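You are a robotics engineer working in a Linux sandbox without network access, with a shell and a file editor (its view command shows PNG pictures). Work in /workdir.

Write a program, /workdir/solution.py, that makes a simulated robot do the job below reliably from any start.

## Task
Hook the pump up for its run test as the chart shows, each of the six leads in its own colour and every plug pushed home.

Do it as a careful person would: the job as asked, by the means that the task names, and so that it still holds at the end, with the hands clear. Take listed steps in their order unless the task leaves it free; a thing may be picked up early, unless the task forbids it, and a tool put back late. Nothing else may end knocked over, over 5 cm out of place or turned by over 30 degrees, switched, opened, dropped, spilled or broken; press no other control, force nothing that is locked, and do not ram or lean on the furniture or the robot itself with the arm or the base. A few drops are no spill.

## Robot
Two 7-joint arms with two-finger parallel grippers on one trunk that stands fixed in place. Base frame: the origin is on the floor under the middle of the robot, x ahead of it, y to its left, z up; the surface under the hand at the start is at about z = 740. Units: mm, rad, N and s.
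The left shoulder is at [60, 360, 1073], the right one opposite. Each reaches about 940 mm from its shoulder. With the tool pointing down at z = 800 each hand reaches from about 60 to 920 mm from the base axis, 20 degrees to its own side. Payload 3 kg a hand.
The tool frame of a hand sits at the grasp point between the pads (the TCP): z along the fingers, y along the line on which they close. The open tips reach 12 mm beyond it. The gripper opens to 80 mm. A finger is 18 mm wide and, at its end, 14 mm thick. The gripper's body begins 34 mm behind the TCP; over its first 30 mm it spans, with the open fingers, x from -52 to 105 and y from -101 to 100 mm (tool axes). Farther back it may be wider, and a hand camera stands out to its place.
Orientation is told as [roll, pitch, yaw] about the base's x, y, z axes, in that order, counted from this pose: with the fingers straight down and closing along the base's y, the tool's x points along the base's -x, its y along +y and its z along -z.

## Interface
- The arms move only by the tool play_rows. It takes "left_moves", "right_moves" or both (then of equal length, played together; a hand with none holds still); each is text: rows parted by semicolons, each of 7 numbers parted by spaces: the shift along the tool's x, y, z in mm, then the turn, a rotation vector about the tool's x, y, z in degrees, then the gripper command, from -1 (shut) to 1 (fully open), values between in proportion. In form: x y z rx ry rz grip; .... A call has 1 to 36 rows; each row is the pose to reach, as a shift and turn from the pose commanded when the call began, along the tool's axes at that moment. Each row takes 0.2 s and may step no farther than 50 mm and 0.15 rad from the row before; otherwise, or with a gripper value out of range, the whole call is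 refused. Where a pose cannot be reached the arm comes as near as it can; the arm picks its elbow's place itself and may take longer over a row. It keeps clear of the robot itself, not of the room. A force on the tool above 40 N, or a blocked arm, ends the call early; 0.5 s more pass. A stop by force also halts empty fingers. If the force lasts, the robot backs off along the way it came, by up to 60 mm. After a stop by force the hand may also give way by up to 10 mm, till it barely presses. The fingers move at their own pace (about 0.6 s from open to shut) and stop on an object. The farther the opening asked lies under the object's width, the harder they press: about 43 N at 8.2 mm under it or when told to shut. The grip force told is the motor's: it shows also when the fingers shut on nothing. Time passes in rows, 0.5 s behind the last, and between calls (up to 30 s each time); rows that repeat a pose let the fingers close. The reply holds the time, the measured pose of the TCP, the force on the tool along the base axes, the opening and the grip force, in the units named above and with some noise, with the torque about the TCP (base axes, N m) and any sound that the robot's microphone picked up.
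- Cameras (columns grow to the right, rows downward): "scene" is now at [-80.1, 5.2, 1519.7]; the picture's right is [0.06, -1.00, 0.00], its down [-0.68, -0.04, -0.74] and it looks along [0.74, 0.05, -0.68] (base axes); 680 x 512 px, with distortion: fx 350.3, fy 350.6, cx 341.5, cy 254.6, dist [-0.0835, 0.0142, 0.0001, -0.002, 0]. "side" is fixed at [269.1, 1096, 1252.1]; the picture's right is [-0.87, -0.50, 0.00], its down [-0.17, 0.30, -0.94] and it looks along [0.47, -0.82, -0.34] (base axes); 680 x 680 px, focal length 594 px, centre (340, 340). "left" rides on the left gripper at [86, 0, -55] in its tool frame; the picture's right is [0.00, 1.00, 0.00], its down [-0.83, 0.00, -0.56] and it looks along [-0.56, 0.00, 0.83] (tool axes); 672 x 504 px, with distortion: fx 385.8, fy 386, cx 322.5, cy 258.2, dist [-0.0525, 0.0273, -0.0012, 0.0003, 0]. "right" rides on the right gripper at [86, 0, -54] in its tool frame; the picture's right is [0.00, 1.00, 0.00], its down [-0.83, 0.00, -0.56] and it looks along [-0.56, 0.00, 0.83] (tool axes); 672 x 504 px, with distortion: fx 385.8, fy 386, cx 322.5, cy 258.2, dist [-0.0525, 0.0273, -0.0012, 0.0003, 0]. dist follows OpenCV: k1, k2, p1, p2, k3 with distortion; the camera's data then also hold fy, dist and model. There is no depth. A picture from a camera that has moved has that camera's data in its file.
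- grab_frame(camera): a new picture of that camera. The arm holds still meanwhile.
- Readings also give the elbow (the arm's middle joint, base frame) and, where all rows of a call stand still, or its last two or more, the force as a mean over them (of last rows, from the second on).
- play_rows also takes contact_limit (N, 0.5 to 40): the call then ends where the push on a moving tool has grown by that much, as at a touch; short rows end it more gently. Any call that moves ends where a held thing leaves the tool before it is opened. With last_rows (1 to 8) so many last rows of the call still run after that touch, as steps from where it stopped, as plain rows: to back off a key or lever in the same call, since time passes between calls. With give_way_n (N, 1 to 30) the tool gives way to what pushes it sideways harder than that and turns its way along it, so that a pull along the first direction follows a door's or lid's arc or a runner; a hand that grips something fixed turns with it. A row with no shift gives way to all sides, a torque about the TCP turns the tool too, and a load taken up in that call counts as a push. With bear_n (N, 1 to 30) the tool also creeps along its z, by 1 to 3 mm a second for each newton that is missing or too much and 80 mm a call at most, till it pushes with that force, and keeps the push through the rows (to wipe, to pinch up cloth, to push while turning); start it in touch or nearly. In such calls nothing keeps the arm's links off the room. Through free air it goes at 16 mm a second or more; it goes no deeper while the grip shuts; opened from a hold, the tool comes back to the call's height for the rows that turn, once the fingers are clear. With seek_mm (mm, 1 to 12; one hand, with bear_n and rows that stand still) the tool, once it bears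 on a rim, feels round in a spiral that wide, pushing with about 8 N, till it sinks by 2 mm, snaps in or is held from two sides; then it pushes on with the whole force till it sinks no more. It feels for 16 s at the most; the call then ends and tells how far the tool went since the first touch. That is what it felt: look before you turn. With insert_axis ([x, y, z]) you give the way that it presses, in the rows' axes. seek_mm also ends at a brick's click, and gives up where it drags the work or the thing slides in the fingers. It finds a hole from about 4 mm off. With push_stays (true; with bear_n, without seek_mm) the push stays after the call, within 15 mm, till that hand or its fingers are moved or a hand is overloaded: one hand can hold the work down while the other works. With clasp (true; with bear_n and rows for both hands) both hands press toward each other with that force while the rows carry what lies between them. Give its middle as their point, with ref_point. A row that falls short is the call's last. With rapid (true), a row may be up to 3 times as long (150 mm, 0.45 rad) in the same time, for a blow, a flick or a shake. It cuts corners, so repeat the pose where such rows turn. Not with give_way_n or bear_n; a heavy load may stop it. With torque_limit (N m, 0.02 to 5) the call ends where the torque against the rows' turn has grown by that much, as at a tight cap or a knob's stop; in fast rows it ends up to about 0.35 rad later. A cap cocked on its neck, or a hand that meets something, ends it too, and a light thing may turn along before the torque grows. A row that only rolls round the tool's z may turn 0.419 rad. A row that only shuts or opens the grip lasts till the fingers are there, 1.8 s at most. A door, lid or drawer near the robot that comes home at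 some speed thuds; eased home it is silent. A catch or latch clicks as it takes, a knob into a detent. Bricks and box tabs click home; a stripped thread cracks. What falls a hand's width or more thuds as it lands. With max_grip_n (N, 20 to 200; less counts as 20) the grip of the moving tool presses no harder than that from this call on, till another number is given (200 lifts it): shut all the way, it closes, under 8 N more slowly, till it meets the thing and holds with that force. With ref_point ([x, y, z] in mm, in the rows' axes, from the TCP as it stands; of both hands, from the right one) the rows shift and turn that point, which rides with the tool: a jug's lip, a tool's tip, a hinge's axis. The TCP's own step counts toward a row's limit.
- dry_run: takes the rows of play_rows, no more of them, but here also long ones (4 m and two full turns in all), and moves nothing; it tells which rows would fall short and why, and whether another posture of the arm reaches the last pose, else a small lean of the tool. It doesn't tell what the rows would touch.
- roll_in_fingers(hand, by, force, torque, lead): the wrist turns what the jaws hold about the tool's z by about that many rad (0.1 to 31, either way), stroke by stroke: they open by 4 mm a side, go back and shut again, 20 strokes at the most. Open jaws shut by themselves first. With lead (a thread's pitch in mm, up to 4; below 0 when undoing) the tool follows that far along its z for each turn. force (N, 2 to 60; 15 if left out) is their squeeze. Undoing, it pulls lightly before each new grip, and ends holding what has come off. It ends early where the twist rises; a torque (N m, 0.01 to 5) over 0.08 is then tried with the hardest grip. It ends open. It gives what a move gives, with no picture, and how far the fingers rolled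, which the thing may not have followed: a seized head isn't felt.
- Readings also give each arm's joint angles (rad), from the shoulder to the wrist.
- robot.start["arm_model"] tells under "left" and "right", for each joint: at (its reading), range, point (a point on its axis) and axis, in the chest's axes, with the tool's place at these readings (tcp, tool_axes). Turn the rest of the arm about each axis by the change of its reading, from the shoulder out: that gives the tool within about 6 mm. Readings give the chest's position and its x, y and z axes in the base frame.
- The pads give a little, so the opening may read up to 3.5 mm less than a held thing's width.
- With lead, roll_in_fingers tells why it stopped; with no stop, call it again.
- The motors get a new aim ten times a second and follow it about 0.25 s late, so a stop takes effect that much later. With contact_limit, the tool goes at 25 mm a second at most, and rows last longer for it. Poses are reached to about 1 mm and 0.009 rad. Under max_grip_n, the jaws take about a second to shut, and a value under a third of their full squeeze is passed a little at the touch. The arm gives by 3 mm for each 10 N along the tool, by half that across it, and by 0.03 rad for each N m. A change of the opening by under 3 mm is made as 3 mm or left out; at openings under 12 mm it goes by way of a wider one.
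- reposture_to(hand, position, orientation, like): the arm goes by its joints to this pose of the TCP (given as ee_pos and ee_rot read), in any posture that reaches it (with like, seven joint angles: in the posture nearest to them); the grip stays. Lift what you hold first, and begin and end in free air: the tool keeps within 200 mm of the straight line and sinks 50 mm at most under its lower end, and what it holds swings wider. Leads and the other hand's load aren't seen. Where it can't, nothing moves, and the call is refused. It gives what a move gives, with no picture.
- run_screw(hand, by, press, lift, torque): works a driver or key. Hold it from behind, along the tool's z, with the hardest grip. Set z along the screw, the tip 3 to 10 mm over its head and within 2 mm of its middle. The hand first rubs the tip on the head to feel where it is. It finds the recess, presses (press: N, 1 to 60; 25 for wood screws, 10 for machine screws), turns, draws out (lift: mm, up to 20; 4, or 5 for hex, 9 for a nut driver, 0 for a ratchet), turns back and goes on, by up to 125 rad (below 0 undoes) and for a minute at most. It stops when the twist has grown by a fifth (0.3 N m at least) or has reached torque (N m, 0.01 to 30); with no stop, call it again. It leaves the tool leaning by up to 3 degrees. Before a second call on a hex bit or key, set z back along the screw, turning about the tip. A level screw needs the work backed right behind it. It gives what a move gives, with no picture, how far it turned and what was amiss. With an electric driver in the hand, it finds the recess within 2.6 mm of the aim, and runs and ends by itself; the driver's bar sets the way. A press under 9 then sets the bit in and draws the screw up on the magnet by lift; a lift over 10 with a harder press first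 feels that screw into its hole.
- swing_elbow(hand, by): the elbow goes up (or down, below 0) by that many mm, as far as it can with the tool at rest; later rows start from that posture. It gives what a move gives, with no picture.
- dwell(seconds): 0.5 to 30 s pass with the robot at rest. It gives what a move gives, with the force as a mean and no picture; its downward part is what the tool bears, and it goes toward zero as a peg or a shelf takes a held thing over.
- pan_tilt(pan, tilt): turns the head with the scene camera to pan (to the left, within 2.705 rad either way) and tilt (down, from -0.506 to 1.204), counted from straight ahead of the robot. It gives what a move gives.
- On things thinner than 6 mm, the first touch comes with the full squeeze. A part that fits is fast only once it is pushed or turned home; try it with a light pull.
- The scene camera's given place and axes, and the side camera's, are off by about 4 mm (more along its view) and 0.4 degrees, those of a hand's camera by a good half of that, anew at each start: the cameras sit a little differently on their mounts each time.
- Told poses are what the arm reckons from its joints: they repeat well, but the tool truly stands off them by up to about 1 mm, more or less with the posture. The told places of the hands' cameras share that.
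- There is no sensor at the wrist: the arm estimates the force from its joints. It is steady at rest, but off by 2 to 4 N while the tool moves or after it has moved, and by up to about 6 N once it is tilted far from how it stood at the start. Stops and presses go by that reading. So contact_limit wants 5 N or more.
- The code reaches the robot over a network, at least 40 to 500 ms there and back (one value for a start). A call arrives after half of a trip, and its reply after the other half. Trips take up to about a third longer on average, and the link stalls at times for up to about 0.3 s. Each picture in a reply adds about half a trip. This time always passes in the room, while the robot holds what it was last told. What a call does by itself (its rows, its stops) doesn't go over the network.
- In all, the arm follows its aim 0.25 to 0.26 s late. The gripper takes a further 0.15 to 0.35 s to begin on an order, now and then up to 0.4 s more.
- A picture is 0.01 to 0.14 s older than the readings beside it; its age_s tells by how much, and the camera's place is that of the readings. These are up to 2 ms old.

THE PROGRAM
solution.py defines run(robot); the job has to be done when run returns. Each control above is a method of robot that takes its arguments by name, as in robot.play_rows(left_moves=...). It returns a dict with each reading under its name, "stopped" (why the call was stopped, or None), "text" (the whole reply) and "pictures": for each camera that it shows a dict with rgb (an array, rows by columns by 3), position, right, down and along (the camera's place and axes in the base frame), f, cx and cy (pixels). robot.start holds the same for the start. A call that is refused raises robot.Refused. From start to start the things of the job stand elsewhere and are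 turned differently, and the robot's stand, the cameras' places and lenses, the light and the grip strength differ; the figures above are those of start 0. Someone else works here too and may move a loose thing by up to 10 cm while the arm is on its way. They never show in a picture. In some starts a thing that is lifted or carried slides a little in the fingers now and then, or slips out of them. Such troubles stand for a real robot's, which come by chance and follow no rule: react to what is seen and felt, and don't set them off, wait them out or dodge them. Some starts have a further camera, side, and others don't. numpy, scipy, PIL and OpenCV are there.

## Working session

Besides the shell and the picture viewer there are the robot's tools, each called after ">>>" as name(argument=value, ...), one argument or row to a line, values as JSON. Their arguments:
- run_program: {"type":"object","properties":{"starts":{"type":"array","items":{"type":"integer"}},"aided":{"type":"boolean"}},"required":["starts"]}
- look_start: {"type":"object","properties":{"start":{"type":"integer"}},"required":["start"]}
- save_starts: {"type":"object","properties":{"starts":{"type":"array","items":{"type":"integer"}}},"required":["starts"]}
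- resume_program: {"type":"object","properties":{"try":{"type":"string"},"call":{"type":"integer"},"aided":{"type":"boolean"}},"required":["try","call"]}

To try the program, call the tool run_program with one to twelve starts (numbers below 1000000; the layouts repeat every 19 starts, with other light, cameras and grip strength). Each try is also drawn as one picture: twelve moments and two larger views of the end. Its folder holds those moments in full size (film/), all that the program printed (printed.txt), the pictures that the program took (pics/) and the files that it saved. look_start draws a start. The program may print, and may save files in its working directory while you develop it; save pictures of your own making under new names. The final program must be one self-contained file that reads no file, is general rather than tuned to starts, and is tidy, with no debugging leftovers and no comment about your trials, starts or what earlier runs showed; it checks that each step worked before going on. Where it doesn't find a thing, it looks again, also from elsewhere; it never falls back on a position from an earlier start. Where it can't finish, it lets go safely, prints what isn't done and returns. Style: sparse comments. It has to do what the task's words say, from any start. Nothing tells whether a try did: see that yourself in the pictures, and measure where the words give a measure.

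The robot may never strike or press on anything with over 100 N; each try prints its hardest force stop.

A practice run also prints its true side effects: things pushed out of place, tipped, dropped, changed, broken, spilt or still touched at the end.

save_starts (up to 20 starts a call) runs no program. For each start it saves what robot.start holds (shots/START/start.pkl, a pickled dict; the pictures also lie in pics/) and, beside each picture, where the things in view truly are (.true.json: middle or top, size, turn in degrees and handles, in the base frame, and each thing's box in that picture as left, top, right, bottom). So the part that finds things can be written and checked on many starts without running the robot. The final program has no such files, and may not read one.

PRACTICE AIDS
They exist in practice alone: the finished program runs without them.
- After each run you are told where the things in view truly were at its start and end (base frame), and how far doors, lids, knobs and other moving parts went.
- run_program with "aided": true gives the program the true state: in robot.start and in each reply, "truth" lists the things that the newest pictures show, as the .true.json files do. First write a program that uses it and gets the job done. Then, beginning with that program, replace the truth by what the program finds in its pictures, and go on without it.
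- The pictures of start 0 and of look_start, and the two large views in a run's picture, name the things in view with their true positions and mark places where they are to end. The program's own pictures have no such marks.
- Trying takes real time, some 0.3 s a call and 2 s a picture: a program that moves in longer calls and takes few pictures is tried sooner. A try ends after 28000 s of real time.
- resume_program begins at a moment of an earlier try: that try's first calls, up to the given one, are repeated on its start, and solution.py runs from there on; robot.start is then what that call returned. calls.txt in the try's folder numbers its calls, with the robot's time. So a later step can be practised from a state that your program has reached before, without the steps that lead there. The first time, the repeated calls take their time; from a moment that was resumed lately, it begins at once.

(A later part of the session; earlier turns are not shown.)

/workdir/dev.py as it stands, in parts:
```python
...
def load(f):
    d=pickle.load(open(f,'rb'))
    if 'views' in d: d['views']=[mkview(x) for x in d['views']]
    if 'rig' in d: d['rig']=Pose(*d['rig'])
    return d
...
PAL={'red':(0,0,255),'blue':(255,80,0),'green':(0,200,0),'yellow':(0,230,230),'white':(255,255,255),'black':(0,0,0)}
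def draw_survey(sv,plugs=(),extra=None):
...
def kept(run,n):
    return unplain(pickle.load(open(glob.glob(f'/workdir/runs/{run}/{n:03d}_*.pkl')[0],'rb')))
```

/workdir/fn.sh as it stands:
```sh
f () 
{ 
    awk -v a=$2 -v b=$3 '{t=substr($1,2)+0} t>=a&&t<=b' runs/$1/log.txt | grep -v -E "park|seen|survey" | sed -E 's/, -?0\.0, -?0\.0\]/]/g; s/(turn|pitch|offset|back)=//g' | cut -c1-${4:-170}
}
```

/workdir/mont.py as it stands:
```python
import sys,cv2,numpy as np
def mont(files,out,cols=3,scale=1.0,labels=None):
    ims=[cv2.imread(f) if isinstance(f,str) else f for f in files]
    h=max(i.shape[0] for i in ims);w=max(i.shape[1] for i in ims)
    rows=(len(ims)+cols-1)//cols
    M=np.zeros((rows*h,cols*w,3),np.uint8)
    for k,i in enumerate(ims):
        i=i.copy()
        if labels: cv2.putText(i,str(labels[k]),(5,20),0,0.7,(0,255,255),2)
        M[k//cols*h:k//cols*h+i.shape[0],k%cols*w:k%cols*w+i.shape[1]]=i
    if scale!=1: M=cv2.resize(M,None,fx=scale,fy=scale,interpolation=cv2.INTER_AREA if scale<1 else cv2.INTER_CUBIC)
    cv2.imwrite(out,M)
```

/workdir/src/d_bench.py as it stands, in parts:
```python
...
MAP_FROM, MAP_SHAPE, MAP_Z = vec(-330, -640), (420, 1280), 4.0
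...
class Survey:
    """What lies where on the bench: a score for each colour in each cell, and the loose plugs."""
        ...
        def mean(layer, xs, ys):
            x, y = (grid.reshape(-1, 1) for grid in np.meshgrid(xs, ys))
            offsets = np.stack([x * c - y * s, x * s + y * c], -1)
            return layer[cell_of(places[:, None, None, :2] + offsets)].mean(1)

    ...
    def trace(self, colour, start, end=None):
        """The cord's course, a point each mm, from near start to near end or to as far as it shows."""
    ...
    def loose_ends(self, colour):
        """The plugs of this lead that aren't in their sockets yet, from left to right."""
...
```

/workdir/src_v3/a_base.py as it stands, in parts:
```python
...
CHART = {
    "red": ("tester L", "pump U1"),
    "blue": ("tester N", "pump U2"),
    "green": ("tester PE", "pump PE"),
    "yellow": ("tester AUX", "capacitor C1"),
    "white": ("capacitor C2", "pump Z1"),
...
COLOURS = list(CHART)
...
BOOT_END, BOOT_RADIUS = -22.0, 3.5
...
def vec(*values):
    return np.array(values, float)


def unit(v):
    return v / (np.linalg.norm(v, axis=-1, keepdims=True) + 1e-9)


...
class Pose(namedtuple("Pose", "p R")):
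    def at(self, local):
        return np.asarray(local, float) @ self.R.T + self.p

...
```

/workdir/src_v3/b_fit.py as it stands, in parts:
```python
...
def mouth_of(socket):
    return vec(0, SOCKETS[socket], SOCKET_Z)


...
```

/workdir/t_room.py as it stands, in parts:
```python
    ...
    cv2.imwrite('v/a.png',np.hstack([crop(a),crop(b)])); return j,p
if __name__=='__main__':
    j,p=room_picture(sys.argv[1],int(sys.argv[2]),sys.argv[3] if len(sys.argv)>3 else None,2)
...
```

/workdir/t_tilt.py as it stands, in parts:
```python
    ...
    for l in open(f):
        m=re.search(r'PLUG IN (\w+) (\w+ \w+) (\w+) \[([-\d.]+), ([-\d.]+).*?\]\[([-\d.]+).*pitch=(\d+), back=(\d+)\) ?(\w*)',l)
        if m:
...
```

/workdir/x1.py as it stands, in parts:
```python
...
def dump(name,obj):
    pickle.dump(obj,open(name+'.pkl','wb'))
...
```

View /workdir/v/all0.png

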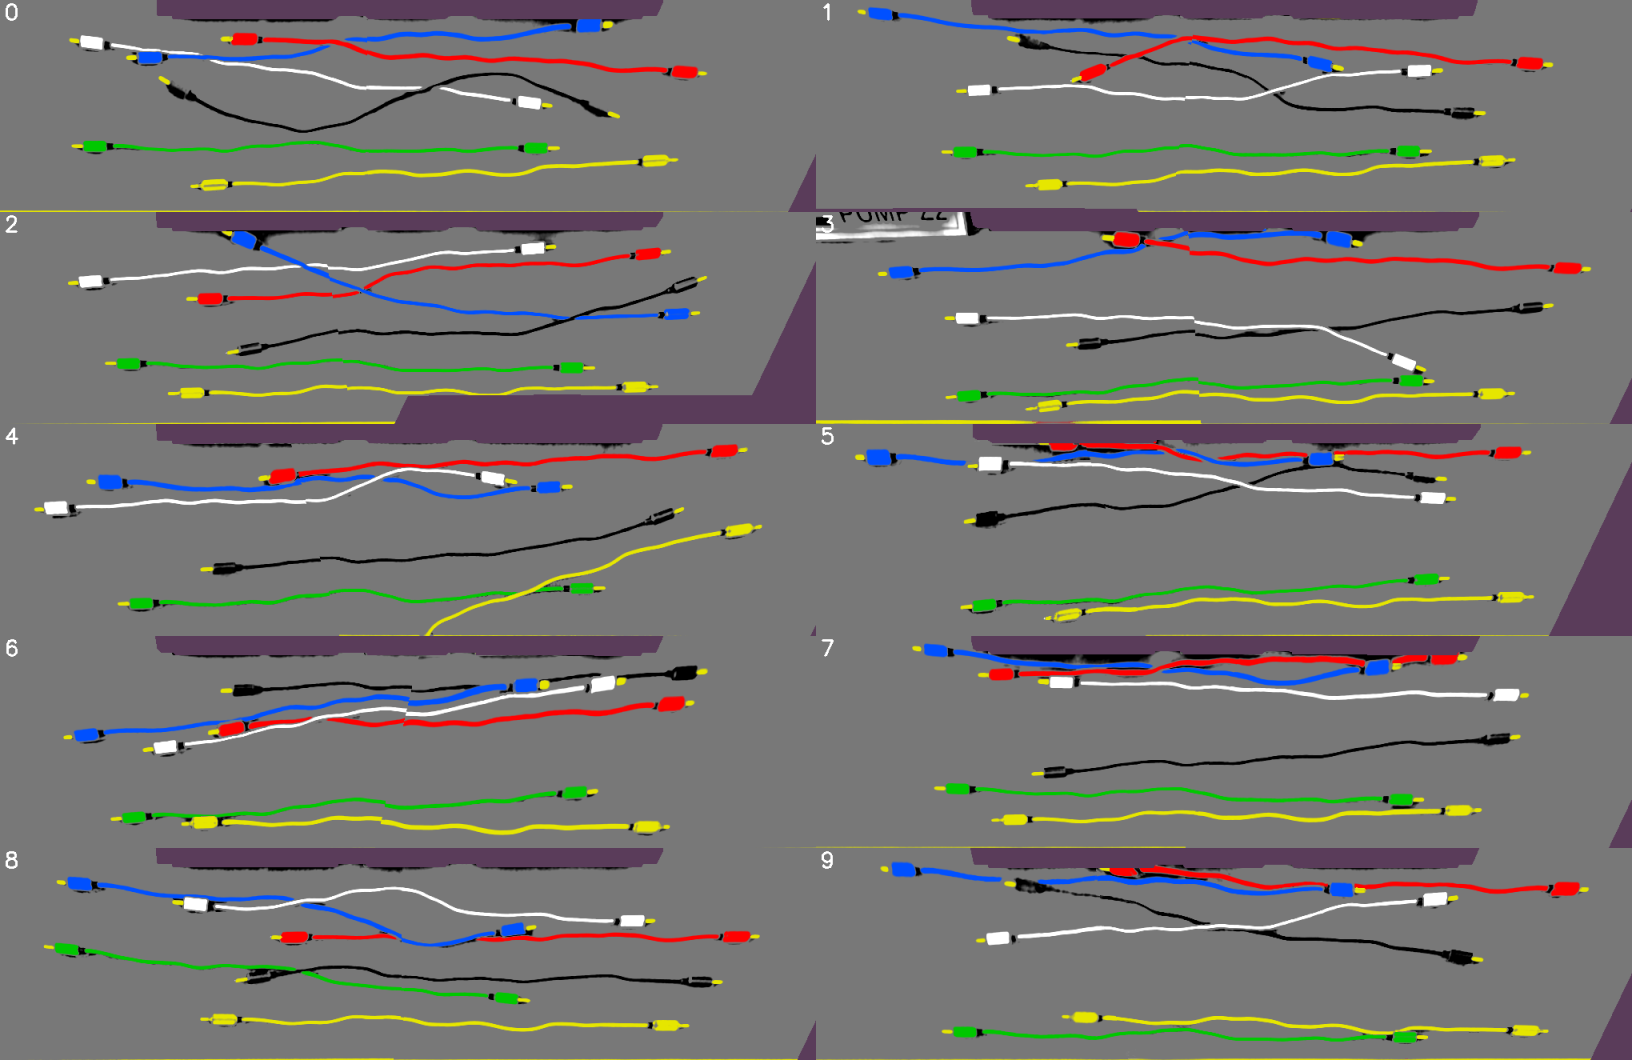

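View /workdir/v/all1.png

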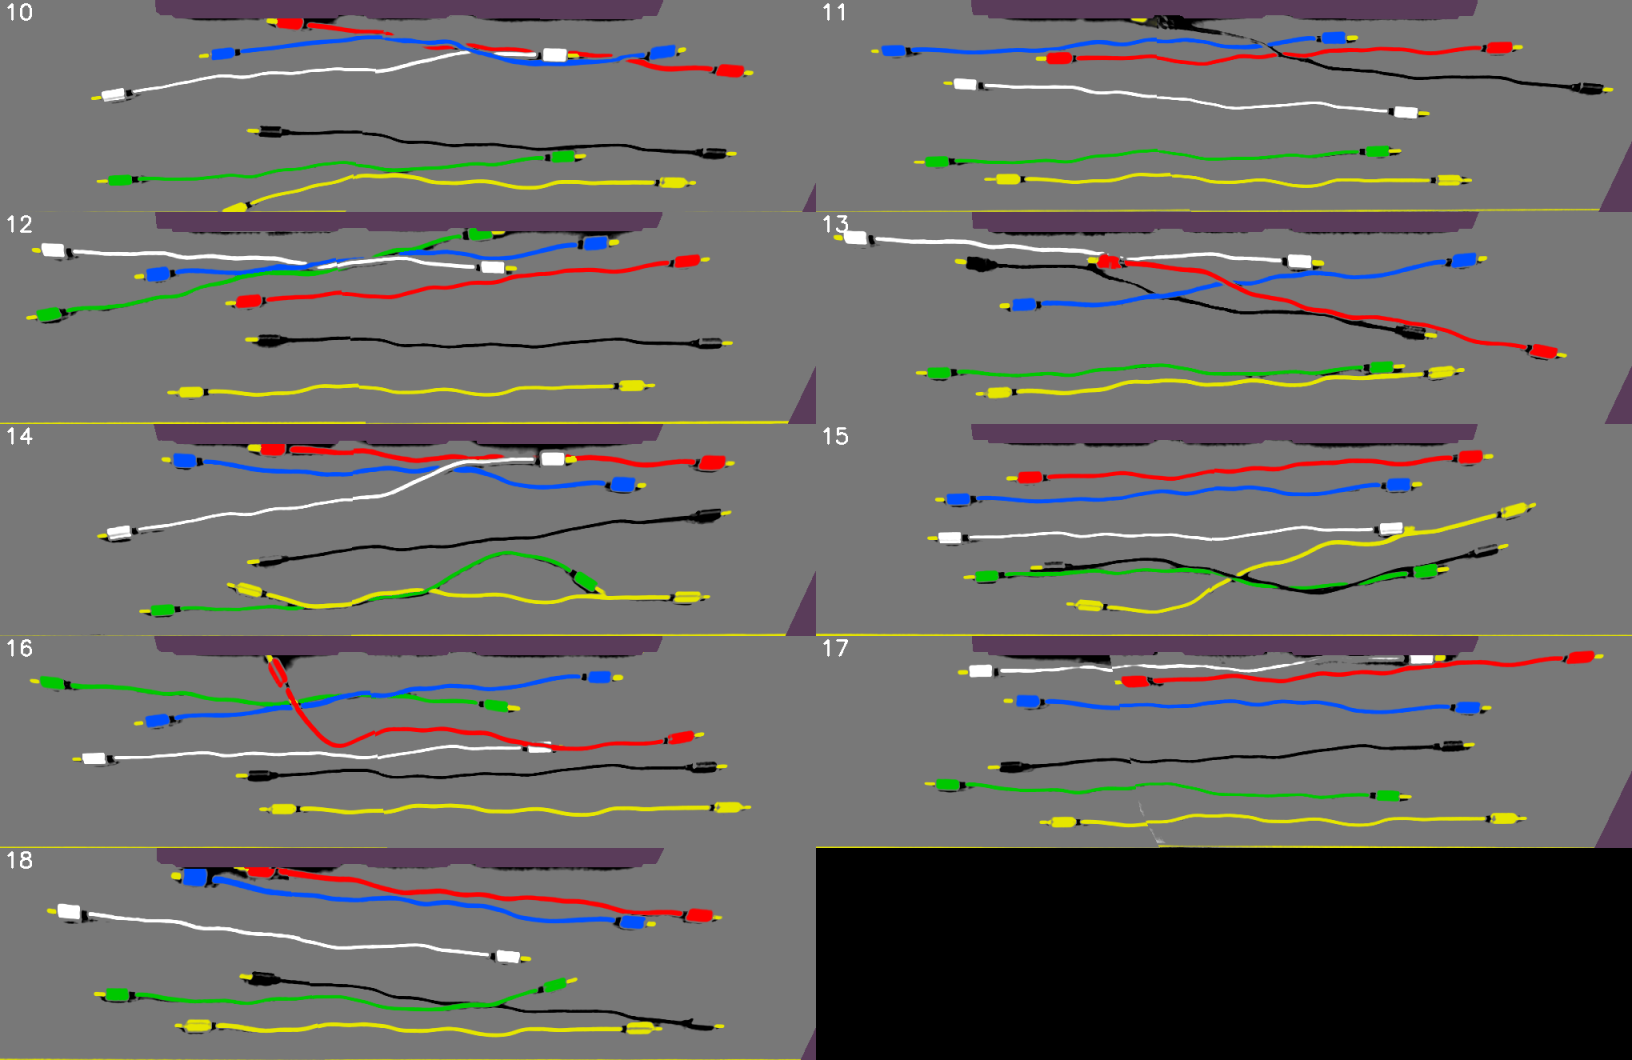

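```bash
cd /workdir && cp -r src src_v4 && cat > t_data.py <<'E'
# collects (before, action, after) records of all logged steps
from dev import *
import re
def state(run,n):
    d=kept(run,n); sv=Survey(d['views'],d['fixtures'],d['edge'],d['plugged'])
    plugs=[p for c in COLOURS for p in sv.loose_ends(c)]
    courses={}
    for c in COLOURS:
        own=[p for p in plugs if p.colour==c]
        if own: courses[c]=own[0].course
        elif all(s in d['plugged'] for s in CHART[c]): courses[c]=sv.trace(c,*[mouth_of(s)+(-40,0,0) for s in CHART[c]])
    return dict(n=n,plugs={p.socket:(tuple(p.pose),p.seen,p.course) for p in plugs},plugged=dict(d['plugged']),courses=courses,eyes=[v.eye for v in d['views']],im=draw_survey(sv,[])[70:350].copy())
for run in sys.argv[1:]:
    L=open(f'runs/{run}/log.txt').read().split('\n'); recs=[]
    for l in L:
        m=re.search(r'\] survey (\d+)',l)
        if m:
            if len(recs)>=26: break
            recs.append([state(run,int(m.group(1))),[]])
        elif recs and re.search('RELAY|PLUG IN|LIFT|SETBACK|DONE',l): recs[-1][1].append(l)
    pickle.dump(recs,open(f'data/{run}.pkl','wb'))
E
mkdir -p data; (python t_data.py 018_start3 018_start6 018_start7 018_start2 016_start0 &  python t_data.py 018_start8 018_start9 018_start4 018_start1 016_start11; wait); ls -la data
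```

```text
total 274800
drwxr-xr-x  2 agent agent     4096 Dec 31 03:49 .
drwxr-xr-x 14 agent agent     4096 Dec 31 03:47 ..
-rw-r--r--  1 agent agent 27224866 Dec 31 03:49 016_start0.pkl
-rw-r--r--  1 agent agent 31116925 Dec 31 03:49 016_start11.pkl
-rw-r--r--  1 agent agent 26337495 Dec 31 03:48 018_start1.pkl
-rw-r--r--  1 agent agent 30149624 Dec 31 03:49 018_start2.pkl
-rw-r--r--  1 agent agent 25840383 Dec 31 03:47 018_start3.pkl
-rw-r--r--  1 agent agent 30763622 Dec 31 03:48 018_start4.pkl
-rw-r--r--  1 agent agent 25016908 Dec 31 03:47 018_start6.pkl
-rw-r--r--  1 agent agent 29321884 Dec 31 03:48 018_start7.pkl
-rw-r--r--  1 agent agent 30633040 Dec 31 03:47 018_start8.pkl
-rw-r--r--  1 agent agent 24965609 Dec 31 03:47 018_start9.pkl
```

```bash
cd /workdir && cat > t_pred.py <<'E'
from dev import *
import re
def events(runs):
    for run in runs:
        recs=pickle.load(open(f'data/{run}.pkl','rb'))
        for (a,ls),(b,_) in zip(recs,recs[1:]):
            t=' '.join(ls); m=re.search(r'PLUG IN (\w+) (\w+ \w+)',t)
            if m and 'DONE' in t and 'SETBACK' not in t: yield run,m.group(1),m.group(2),a,b
def px(p): return np.rint(np.stack([MAP_SHAPE[1]-1-(p[...,1]-MAP_FROM[1]),MAP_SHAPE[0]-1-(p[...,0]-MAP_FROM[0])-70],-1)).astype(np.int32)
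if __name__=='__main__':
    kind=sys.argv[1]; ims=[]
    for run,c,s,a,b in events(sys.argv[3:]):
        other=[k for k in CHART[c] if k!=s][0]
        if (other in a['plugged'])!=(kind=='second'): continue
        im=b['im'].copy()//2+60
        cv2.polylines(im,[px(a['courses'][c])],False,(255,0,255),1)
        cv2.circle(im,tuple(px(a['plugs'][s][0][0]).tolist()),7,(255,0,255),2)
        if c in b['courses']: cv2.polylines(im,[px(b['courses'][c])],False,PAL[c],3)
        cv2.circle(im,tuple(px(mouth_of(s)).tolist()),7,PAL[c],-1)
        im=im[:,130:1150].copy(); cv2.putText(im,f'{run} {s}',(5,24),0,.8,(255,255,255),2); ims.append(im)
    o=int(sys.argv[2]); print(len(ims)); ims=ims[o:o+24]
    while len(ims)%3: ims.append(ims[0]*0)
    cv2.imwrite('v/a.png',cv2.resize(np.vstack([np.hstack(ims[i:i+3]) for i in range(0,len(ims),3)]),None,fx=.55,fy=.55,interpolation=cv2.INTER_AREA))
E
python t_pred.py first 0 018_start3 018_start6 018_start8 018_start9; cp v/a.png v/b.png;  python t_pred.py second 0 018_start3 018_start6 018_start8 018_start9
```

```text
25
24
```

View /workdir/v/b.png

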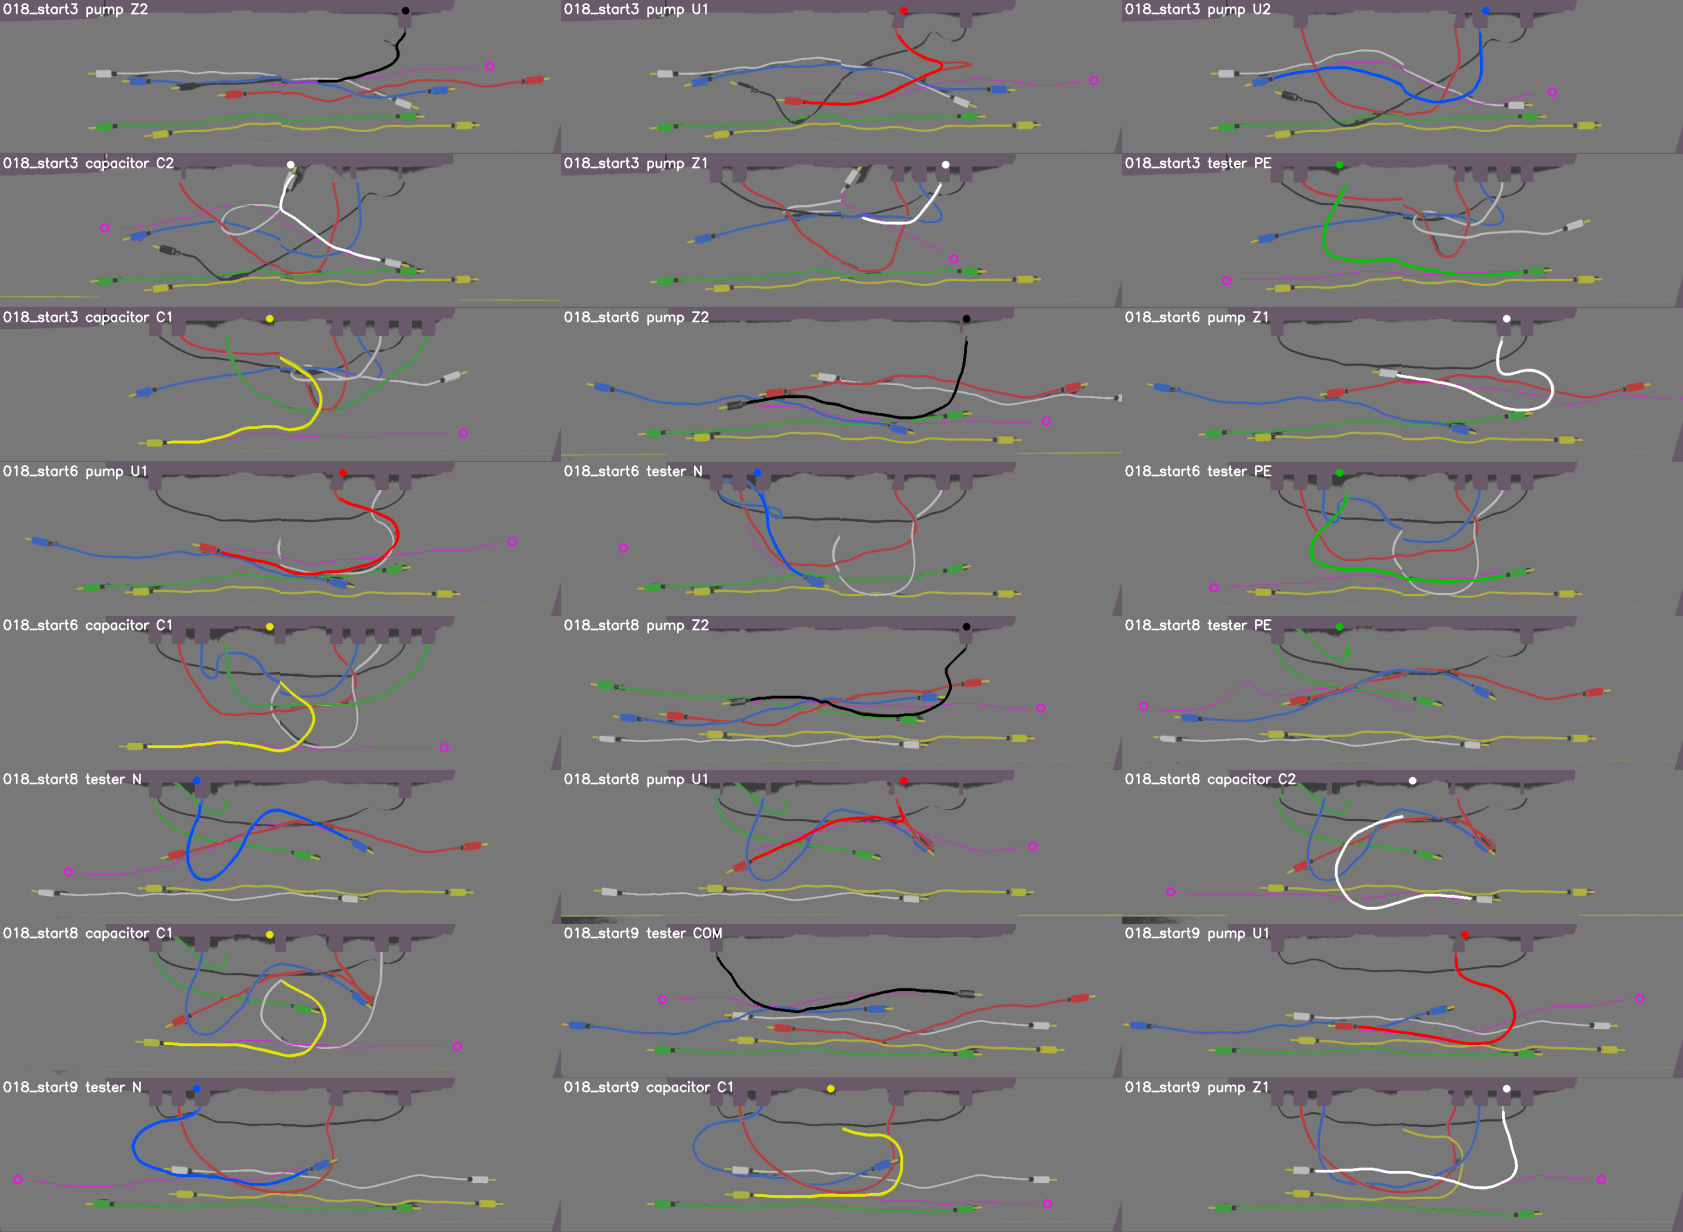

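View /workdir/v/a.png

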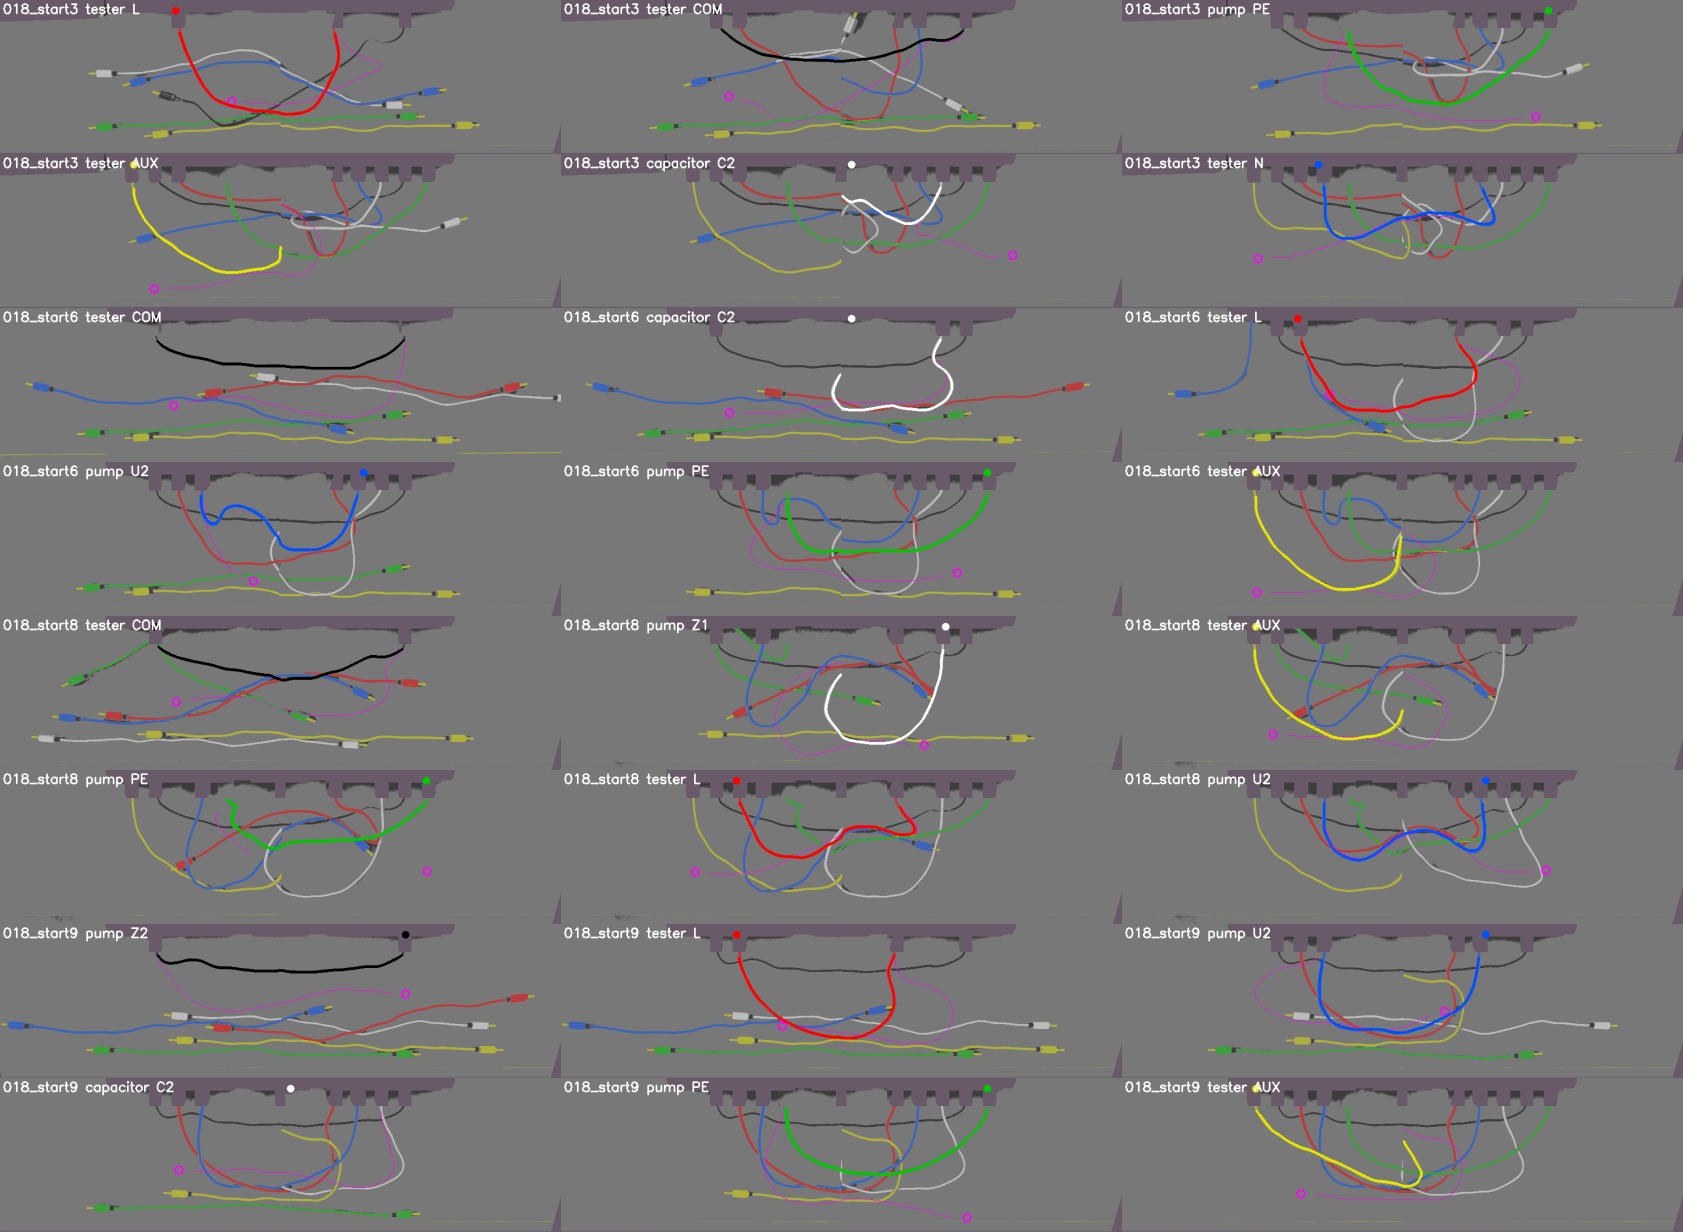

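```bash
cd /workdir && cat > t_pred2.py <<'E'
from t_pred import *
def bend(start, leaving, end, arriving, handle):
    t = np.linspace(0, 1, 40)[:, None]
    return (start + 3 * t * (1 - t) ** 2 * handle * leaving + (end - start) * t * t * (3 - 2 * t)
            - 3 * t * t * (1 - t) * handle * arriving)
def length_of(c): return np.linalg.norm(np.diff(c,axis=0),axis=1).sum()
L=float(sys.argv[1]); H=float(sys.argv[2]); X=vec(1,0,0)
def predict(boot,other,socket,anchored):
    end=mouth_of(socket)*(0,1,0)+(-38,0,4); other=vec(*other[:2],4)
    if anchored:
        for h in range(20,330,10):
            c=bend(other,-X,end,X,h)
            if length_of(c)>L: break
        return c,0
    way=unit((boot-other)*(1,1,0))
    for s in range(0,460,10):
        p=other+s*way
        c=bend(p,way,end,X,20+H*min(np.linalg.norm(end-p),250))
        if s+length_of(c)>L: break
    return c,max(length_of(c)-L,0)
ims=[];errs={0:[],1:[]};drags=[]
for run,c,s,a,b in events(['018_start3','018_start6','018_start8','018_start9','018_start7','016_start0','016_start11','018_start2','018_start4']):
    other=[k for k in CHART[c] if k!=s][0]; anch=other in a['plugged']
    if not anch and (other not in a['plugs'] or other not in b['plugs']): continue
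    if c not in b['courses'] or s not in b['plugged']: continue
    o=mouth_of(other)+(-38,0,0) if anch else Pose(*a['plugs'][other][0]).at((BOOT_END,0,0))
    pc,drag=predict(Pose(*a['plugs'][s][0]).at((BOOT_END,0,0)),o,s,anch)
    sel=pc[pc[:,0]<-90]
    if len(sel) and len(b['courses'][c])>300:
        e=KDTree(b['courses'][c][:,:2]).query(sel[:,:2])[0].mean(); errs[int(anch)].append(e)
    if not anch: drags.append((round(drag),round(np.linalg.norm(b['plugs'][other][0][0]-a['plugs'][other][0][0]))))
    im=b['im'].copy()//2+60
    cv2.polylines(im,[px(b['courses'][c])],False,PAL[c],3); cv2.polylines(im,[px(pc)],False,(255,0,255),2)
    im=im[:,230:1050].copy(); cv2.putText(im,f'{run[4:]} {s}',(5,24),0,.8,(255,255,255),2); ims.append(im)
print({k:(len(v),np.median(v).round(1),np.mean(v).round(1)) for k,v in errs.items()}); print(sorted(drags)[::-1][:30])
ims=ims[30:62]
cv2.imwrite('v/a.png',cv2.resize(np.vstack([np.hstack(ims[i:i+4]) for i in range(0,len(ims),4)]),None,fx=.5,fy=.5,interpolation=cv2.INTER_AREA))
E
for L in 480 500 520; do for H in 0.3 0.5; do echo $L $H; python t_pred2.py $L $H | head -1; done; done; python t_pred2.py 500 0.4
```

```text
480 0.3
{0: (39, np.float64(19.2), np.float64(23.5)), 1: (28, np.float64(29.2), np.float64(30.1))}
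480 0.5
{0: (39, np.float64(17.7), np.float64(22.7)), 1: (28, np.float64(29.2), np.float64(30.1))}
500 0.3
{0: (38, np.float64(25.9), np.float64(29.7)), 1: (37, np.float64(26.4), np.float64(32.2))}
500 0.5
{0: (39, np.float64(27.0), np.float64(28.1)), 1: (37, np.float64(26.4), np.float64(32.2))}
520 0.3
{0: (38, np.float64(32.4), np.float64(36.4)), 1: (37, np.float64(38.7), np.float64(42.5))}
520 0.5
{0: (38, np.float64(31.3), np.float64(35.2)), 1: (37, np.float64(38.7), np.float64(42.5))}
{0: (38, np.float64(22.7), np.float64(28.4)), 1: (37, np.float64(26.4), np.float64(32.2))}
[(169, 167), (20, 11), (17, 51), (0, 60), (0, 28), (0, 24), (0, 22), (0, 22), (0, 20), (0, 20), (0, 18), (0, 16), (0, 14), (0, 14), (0, 12), (0, 12), (0, 11), (0, 11), (0, 10), (0, 10), (0, 10), (0, 8), (0, 8), (0, 8), (0, 8), (0, 8), (0, 7), (0, 7), (0, 7), (0, 7)]
```

View /workdir/v/a.png

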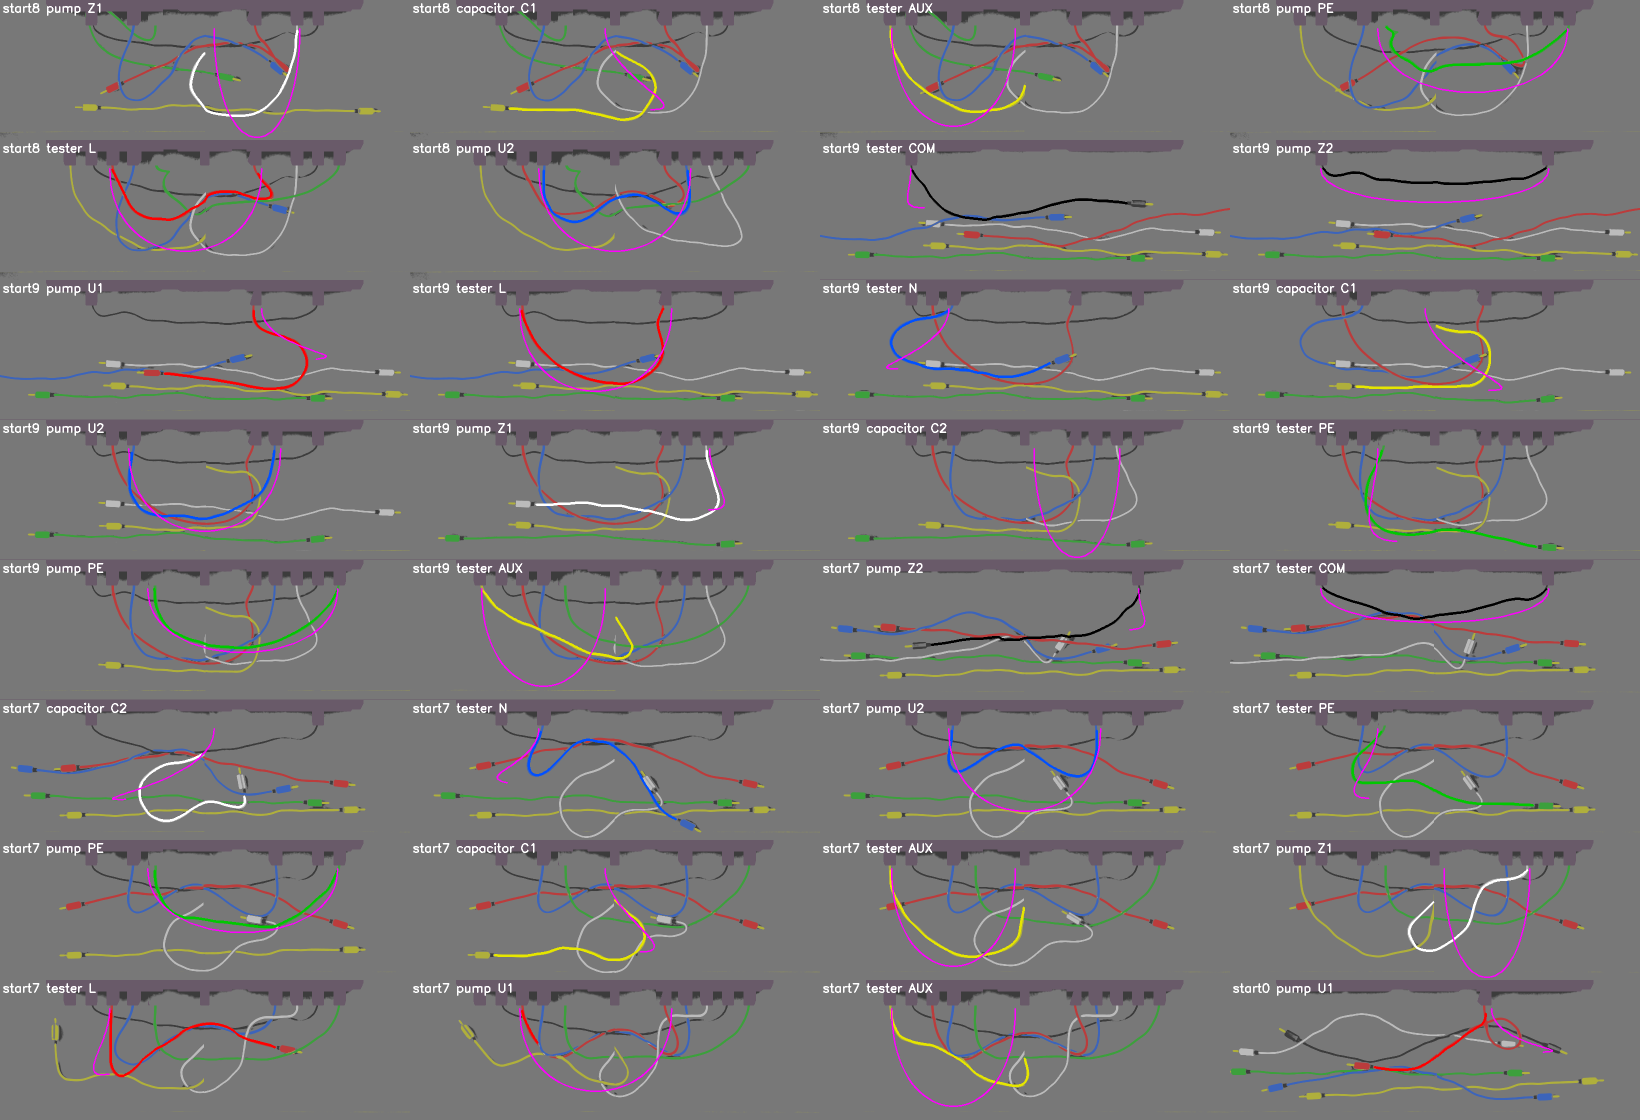

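```bash
cd /workdir && . ./fn.sh; f 018_start7 544 690 150 | grep -v -E "close|held|mouth|dry" ; echo; f 018_start3 318 367 170
```

```text
[544s c338] PLUG IN yellow tester AUX left [-210.6, 264.9, 6.0][89.1] SideGrip(0, 33, 11) 
[557s c344] took SideGrip(0, 33, 11) rest -0.43 z -0.43 gap 12.40 
[568s c350] tip [-2.9, 0.2, 0.1] allowed 19.19 pitch 32.83
[570s c351] push 10.50 9 -> 7.46 F 0.40 snap False
[573s c352] push 20.50 30 -> 13.35 F 20.10 snap True
[577s c355] DONE tester AUX True
[580s c359] PLUG IN white pump Z1 right [-138.1, -100.4, 6.0][59.4] SideGrip(0, 29, 8) crowded
[596s c367] took SideGrip(0, 29, 8) rest 3.96 z 3.76 gap 11.10 above
[605s c373] tip [-2.7, 1.2, -0.2] allowed 22.28 pitch 29.22
[608s c374] push 10.50 9 -> 7.89 F -0.90 snap False
[610s c375] push 20.50 30 -> 12.33 F 24.10 snap True
[615s c378] DONE pump Z1 True
[618s c384] RELAY  red left [-112.3, 261.9, 6.0][101.6] to [-192.0, 360.0, 6.0][84.0] SideGrip(180, 22, 0)
[633s c391] took SideGrip(180, 22, 0) rest 2.10 z 4.80 gap 11.60 
[633s c392]    heard: pop
[649s c402] PLUG IN red tester L left [-188.9, 358.3, 6.0][82.3] SideGrip(0, 33, 11) 
[663s c408] took SideGrip(0, 33, 11) rest -0.23 z -0.13 gap 12.40 
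[673s c414] tip [-3.2, -0.3, 0.0] allowed 19.51 pitch 32.37
[676s c415] push 10.50 9 -> 7.39 F 0.60 snap False
[679s c416] push 20.50 30 -> 13.30 F 19.50 snap True
[683s c419] DONE tester L True
[686s c427] RELAY  red right [-120.1, -166.3, 6.0][-102.3] to [-168.0, -264.0, 6.0][-84.0] EndGrip(90, 30, 4)

[318s c224] PLUG IN white capacitor C2 left [-114.9, 318.8, 6.0][89.8] SideGrip(0, 29, 8) 
[326s c228] close 36 [-114.2, 324.2, 7.4][89.5, -5.4, -0.2] 0.51 [5.3, -0.6, 1.4]
[332s c231] took SideGrip(0, 29, 8) rest 2.36 z 2.46 gap 12.50 
[337s c233] mouth [-0.0, 1.0, 2.8] 1.00 F [-1.1, 0.1, 2.7]
[337s c233] held 37 [-92.7, 39.2, 51.7][2.0, -10.3, 1.0] 0.62 gap 12.50 
[340s c236] held 38 [-38.5, -17.5, 44.9][0.7, 0.8, -0.1] 0.58 gap 12.50 
[341s c237] tip [-2.6, 0.2, -0.1] allowed 20.34 pitch 38.62
[344s c238] push 10.50 9 -> 5.24 F 0.59 snap False
[346s c239] bear 9 {} -> 5.20 F 4.90 [-6.9, -0.3, 2.0] snap False
[349s c240] push 20.50 30 -> 15.04 F 17.30 snap False
[351s c241] bear 22 {'give_way_n': 2} -> 15.19 F 20.30 [-22.3, -0.1, 0.9] snap False
[353s c242] bear 30 {'give_way_n': 2} -> 23.56 F 26.10 [-28.1, -0.0, 1.1] snap False
[359s c247] regrip 13.50 0.00 [0.9, 0.2, 0.1]
[362s c249] DONE capacitor C2 None
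[367s c256] PLUG IN black tester COM left [-155.7, 204.4, 6.0][74.1] SideGrip(0, 33, 11) 
```

```bash
cd /workdir && cat > t_push.py <<'E'
import re,glob,sys
import numpy as np
rows=[]
for f in sorted(sum([glob.glob(f'runs/{p}_start*/log.txt') for p in sys.argv[1:]],[])):
    L=open(f).read().split('\n'); cur=None
    for l in L:
        if '] tip' in l: cur=[f[5:-8],l.split(']')[0][1:],[]]; rows.append(cur)
        elif cur and re.search(r'\] (push|bear|regrip)',l):
            m=re.search(r'\] (push|bear) .*-> ([-\d.]+) F ([-\d.]+).*snap (\w)',l)
            cur[2].append(f'{m.group(1)[0]}{float(m.group(2)):.1f}/{float(m.group(3)):.0f}{"S" if m.group(4)=="T" else ""}' if m else 'regrip')
        elif cur and ('DONE' in l or 'SETBACK' in l): cur[2].append(l.split('] ')[1][:30]); cur=None
d=np.array([float(r[2][0][1:].split('/')[0]) for r in rows if r[2]])
print(len(d),np.histogram(d,[-9,0,1,2,3,4,5,6,6.5,7,8,9,12])[0])
for r in rows:
    if r[2] and (float(r[2][0][1:].split('/')[0])<6.5 or 'True' not in r[2][-1] or len(r[2])>5): print(r[0],r[1],*r[2])
E
python t_push.py 016 018
```

```text
164 [11  6  7  8  1  3  6  2  5 32 57 26]
016_start0 882s c482 p5.5/-0 b8.6/9 regrip p10.0/4 b10.2/13 b14.2/22S DONE tester PE True
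016_start11 520s c317 p1.8/0 b2.1/7
016_start11 528s c323 p2.2/1 b2.5/10
016_start11 535s c329 p2.1/0 b2.3/12
016_start11 544s c336 p2.6/1 b2.9/10
016_start11 553s c343 p2.9/1 b3.1/12
016_start11 562s c349 p2.9/-0 b3.0/8 SETBACK the plug sat badly in 
016_start11 670s c418 p0.2/-1
016_start11 900s c567 p6.3/0 b7.8/10 p12.5/24S DONE capacitor C2 True
016_start18 241s c137 p8.3/7 p14.3/17 b18.3/16 regrip p14.9/17S DONE tester L True
016_start18 341s c194 p1.4/1 b9.1/5 p12.1/26 b21.5/22 regrip p15.3/17 b17.3/22S DONE pump PE True
016_start18 632s c361 p8.8/5 p13.8/22 b22.6/21 regrip p14.3/21 b18.1/26S DONE pump U2 True
016_start4 314s c234 p4.0/1 b7.1/8 p9.4/31 b12.9/24 regrip p14.6/18 b16.6/21S DONE tester COM True
016_start4 419s c296 p1.6/-2 b5.4/7 p6.6/3 b6.9/12 b8.7/18 b12.9/27S DONE capacitor C2 True
016_start4 499s c351 p-2.4/-0
016_start4 503s c356 p-3.0/-1
016_start4 507s c361 p-3.7/-2
016_start4 645s c465 p7.3/-1 p8.7/2 b8.7/11 b9.1/17 b13.2/25S DONE pump Z1 True
018_start2 620s c546 p0.4/1
018_start2 670s c577 p7.1/0 p9.2/3 b9.2/11 b9.6/21 b13.8/29S DONE capacitor C2 True
018_start2 984s c779 p5.2/-3 b8.9/9 p10.5/27 b17.4/29S DONE tester PE True
018_start2 1187s c915 p1.1/-2 b1.3/7
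018_start2 1194s c921 p0.7/-0
018_start2 1199s c926 p0.9/-1
018_start2 1204s c931 p1.1/-1 b1.4/5
018_start2 1212s c937 p0.9/-1
018_start2 1216s c942 p1.2/3 b1.3/4 SETBACK the plug sat badly in 
018_start2 1257s c969 p-0.4/-1
018_start2 1262s c974 p0.6/0
018_start2 1266s c979 p-0.5/-1
018_start2 1271s c984 p6.1/-4 b8.1/9 p14.2/19 b16.5/29S DONE pump Z2 True
018_start3 172s c119 p-2.6/0
018_start3 176s c124 p-2.2/-1
018_start3 180s c129 p-2.2/1
018_start3 184s c134 p-2.1/0
018_start3 188s c139 p-2.0/1
018_start3 192s c144 p-1.8/0 SETBACK the plug sat badly in 
018_start3 341s c237 p5.2/1 b5.2/5 p15.0/17 b15.2/20 b23.6/26 regrip DONE capacitor C2 None
018_start3 387s c268 p4.7/-3 b8.3/4 p12.4/-0 b12.9/12 b12.9/18 b12.9/27 b17.7/21 regrip p15.6/14 b19.5/20S DONE tester COM True
018_start4 245s c169 p2.3/-1 b5.3/10 p8.1/5 b8.2/10 b9.3/20 b13.3/29S DONE capacitor C2 True
018_start4 292s c198 p5.6/1 b6.4/5 p11.9/27S DONE pump Z1 True
018_start4 618s c447 p4.1/-2 b5.3/3 p10.5/31 b18.2/19S DONE pump PE True
018_start4 1040s c730 p7.8/-0 p9.4/5 b9.4/15 b9.8/20 b13.7/30S DONE tester N True
018_start6 485s c269 p7.5/-0 p9.4/2 b9.4/11 b10.2/19 b14.5/28S DONE pump U1 True
018_start6 579s c315 p5.7/1 b7.1/13 p11.4/20 b16.5/30S DONE tester N True
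018_start6 630s c340 p7.0/-0 p10.7/-2 b10.8/11 b11.2/20 b16.1/28S DONE pump U2 True
018_start6 725s c387 p7.5/1 p10.0/-0 b10.0/12 b10.1/20 b14.7/26S DONE pump PE True
018_start6 776s c412 p2.2/-2 b5.9/7 p11.8/27 b16.2/20 regrip p14.5/18S DONE capacitor C1 True
018_start6 832s c441 p5.4/1 b6.5/8 p14.1/20S DONE tester AUX True
018_start7 240s c160 p3.8/2 b8.3/7 p12.5/24 b19.8/28 regrip p15.1/17 b16.9/21S DONE tester COM True
018_start7 296s c191 p1.8/-2 b6.2/5 p12.2/28S DONE capacitor C2 True
018_start7 407s c255 p6.5/2 p13.4/20 b22.7/28 regrip p14.3/20 b16.9/30S DONE pump U2 True
018_start8 317s c240 p7.9/1 p10.4/1 b10.3/12 b10.4/21 b14.8/29S DONE tester PE True
018_start8 357s c266 p2.9/0 b7.3/8 regrip p9.5/3 b9.5/14 b9.8/20 b13.6/29S DONE tester N True
018_start9 556s c353 p6.8/-0 p10.2/1 b11.1/15 b13.6/18 b17.5/29S DONE capacitor C2 True
```

```bash
cd /workdir && . ./fn.sh; f 018_start7 616 636 150 | head -8; grep -B3 -A3 "close 23 " runs/018_start2/log.txt | grep -v park | cut -c1-200; grep -n "survey" runs/018_start7/log.txt | sed -n 16,20p; grep -n "survey" runs/018_start2/log.txt | sed -n 8,11p; cat t_full.py
```

```text
[618s c384] RELAY  red left [-112.3, 261.9, 6.0][101.6] to [-192.0, 360.0, 6.0][84.0] SideGrip(180, 22, 0)
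[625s c387] close 58 [-113.9, 263.4, 6.9][102.1, 0.3, -0.5] 1.00 [1.8, 1.3, 0.9]
[633s c391] took SideGrip(180, 22, 0) rest 2.10 z 4.80 gap 11.60 
[633s c392]    heard: pop
[255s c181] survey 22 10 loose 2 in
[255s c184] RELAY  blue right [-66.3, -143.6, 6.0][-34.2, -0.0, 0.0] to [-209.0, -372.0, 6.0][-84.0, -0.0, 0.0] SideGrip(turn=0, pitch=0, back=0)
[261s c187] close 23 [-65.5, -142.5, 7.4][-34.4, -0.7, 0.3] 0.91 [0.0, 1.3, 1.4]
[267s c190] took SideGrip(turn=0, pitch=0, back=0) rest 0.36 z 0.26 gap 12.60 
[267s c191]    STOP stopped in row 13 (right hand): the force on the tool passed its limit at 57 N (the readings are from after the stop); the commanded pose is now the measured one
[271s c191] SETBACK stopped in row 13 (right hand): the force on the tool passed its limit at 57 N (the readings are from after the stop); the commanded pose is now the measured one
138:[544s c337] survey 49 4 loose 8 in
149:[580s c358] survey 53 3 loose 9 in
160:[618s c381] survey 57 2 loose 10 in
166:[649s c401] survey 59 2 loose 10 in
177:[686s c422] survey 63 1 loose 11 in
44:[217s c158] survey 18 9 loose 1 in
56:[255s c181] survey 22 10 loose 2 in
67:[288s c202] survey 24 10 loose 2 in
94:[306s c226] survey 25 9 loose 2 in
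from dev import *
ims=[]
for a in sys.argv[1:]:
    run=a.split(':')[0]
    for n in a.split(':')[1].split(','):
        d=kept(run,int(n)); v=d['view'] if 'view' in d else d['views'][0]
        im=upright(bgr(v.rgb)); cv2.putText(im,f'{run[4:]}:{n}',(2,24),0,.8,(255,0,255),2); ims.append(cv2.resize(im,None,fx=.75,fy=.75,interpolation=cv2.INTER_AREA))
while len(ims)%3: ims.append(ims[0]*0)
cv2.imwrite('v/a.png',np.vstack([np.hstack(ims[i:i+3]) for i in range(0,len(ims),3)]))
```

```bash
cd /workdir && python t_full.py 018_start7:57,58,59 018_start2:22,23,24
```

```text
(no output)
```

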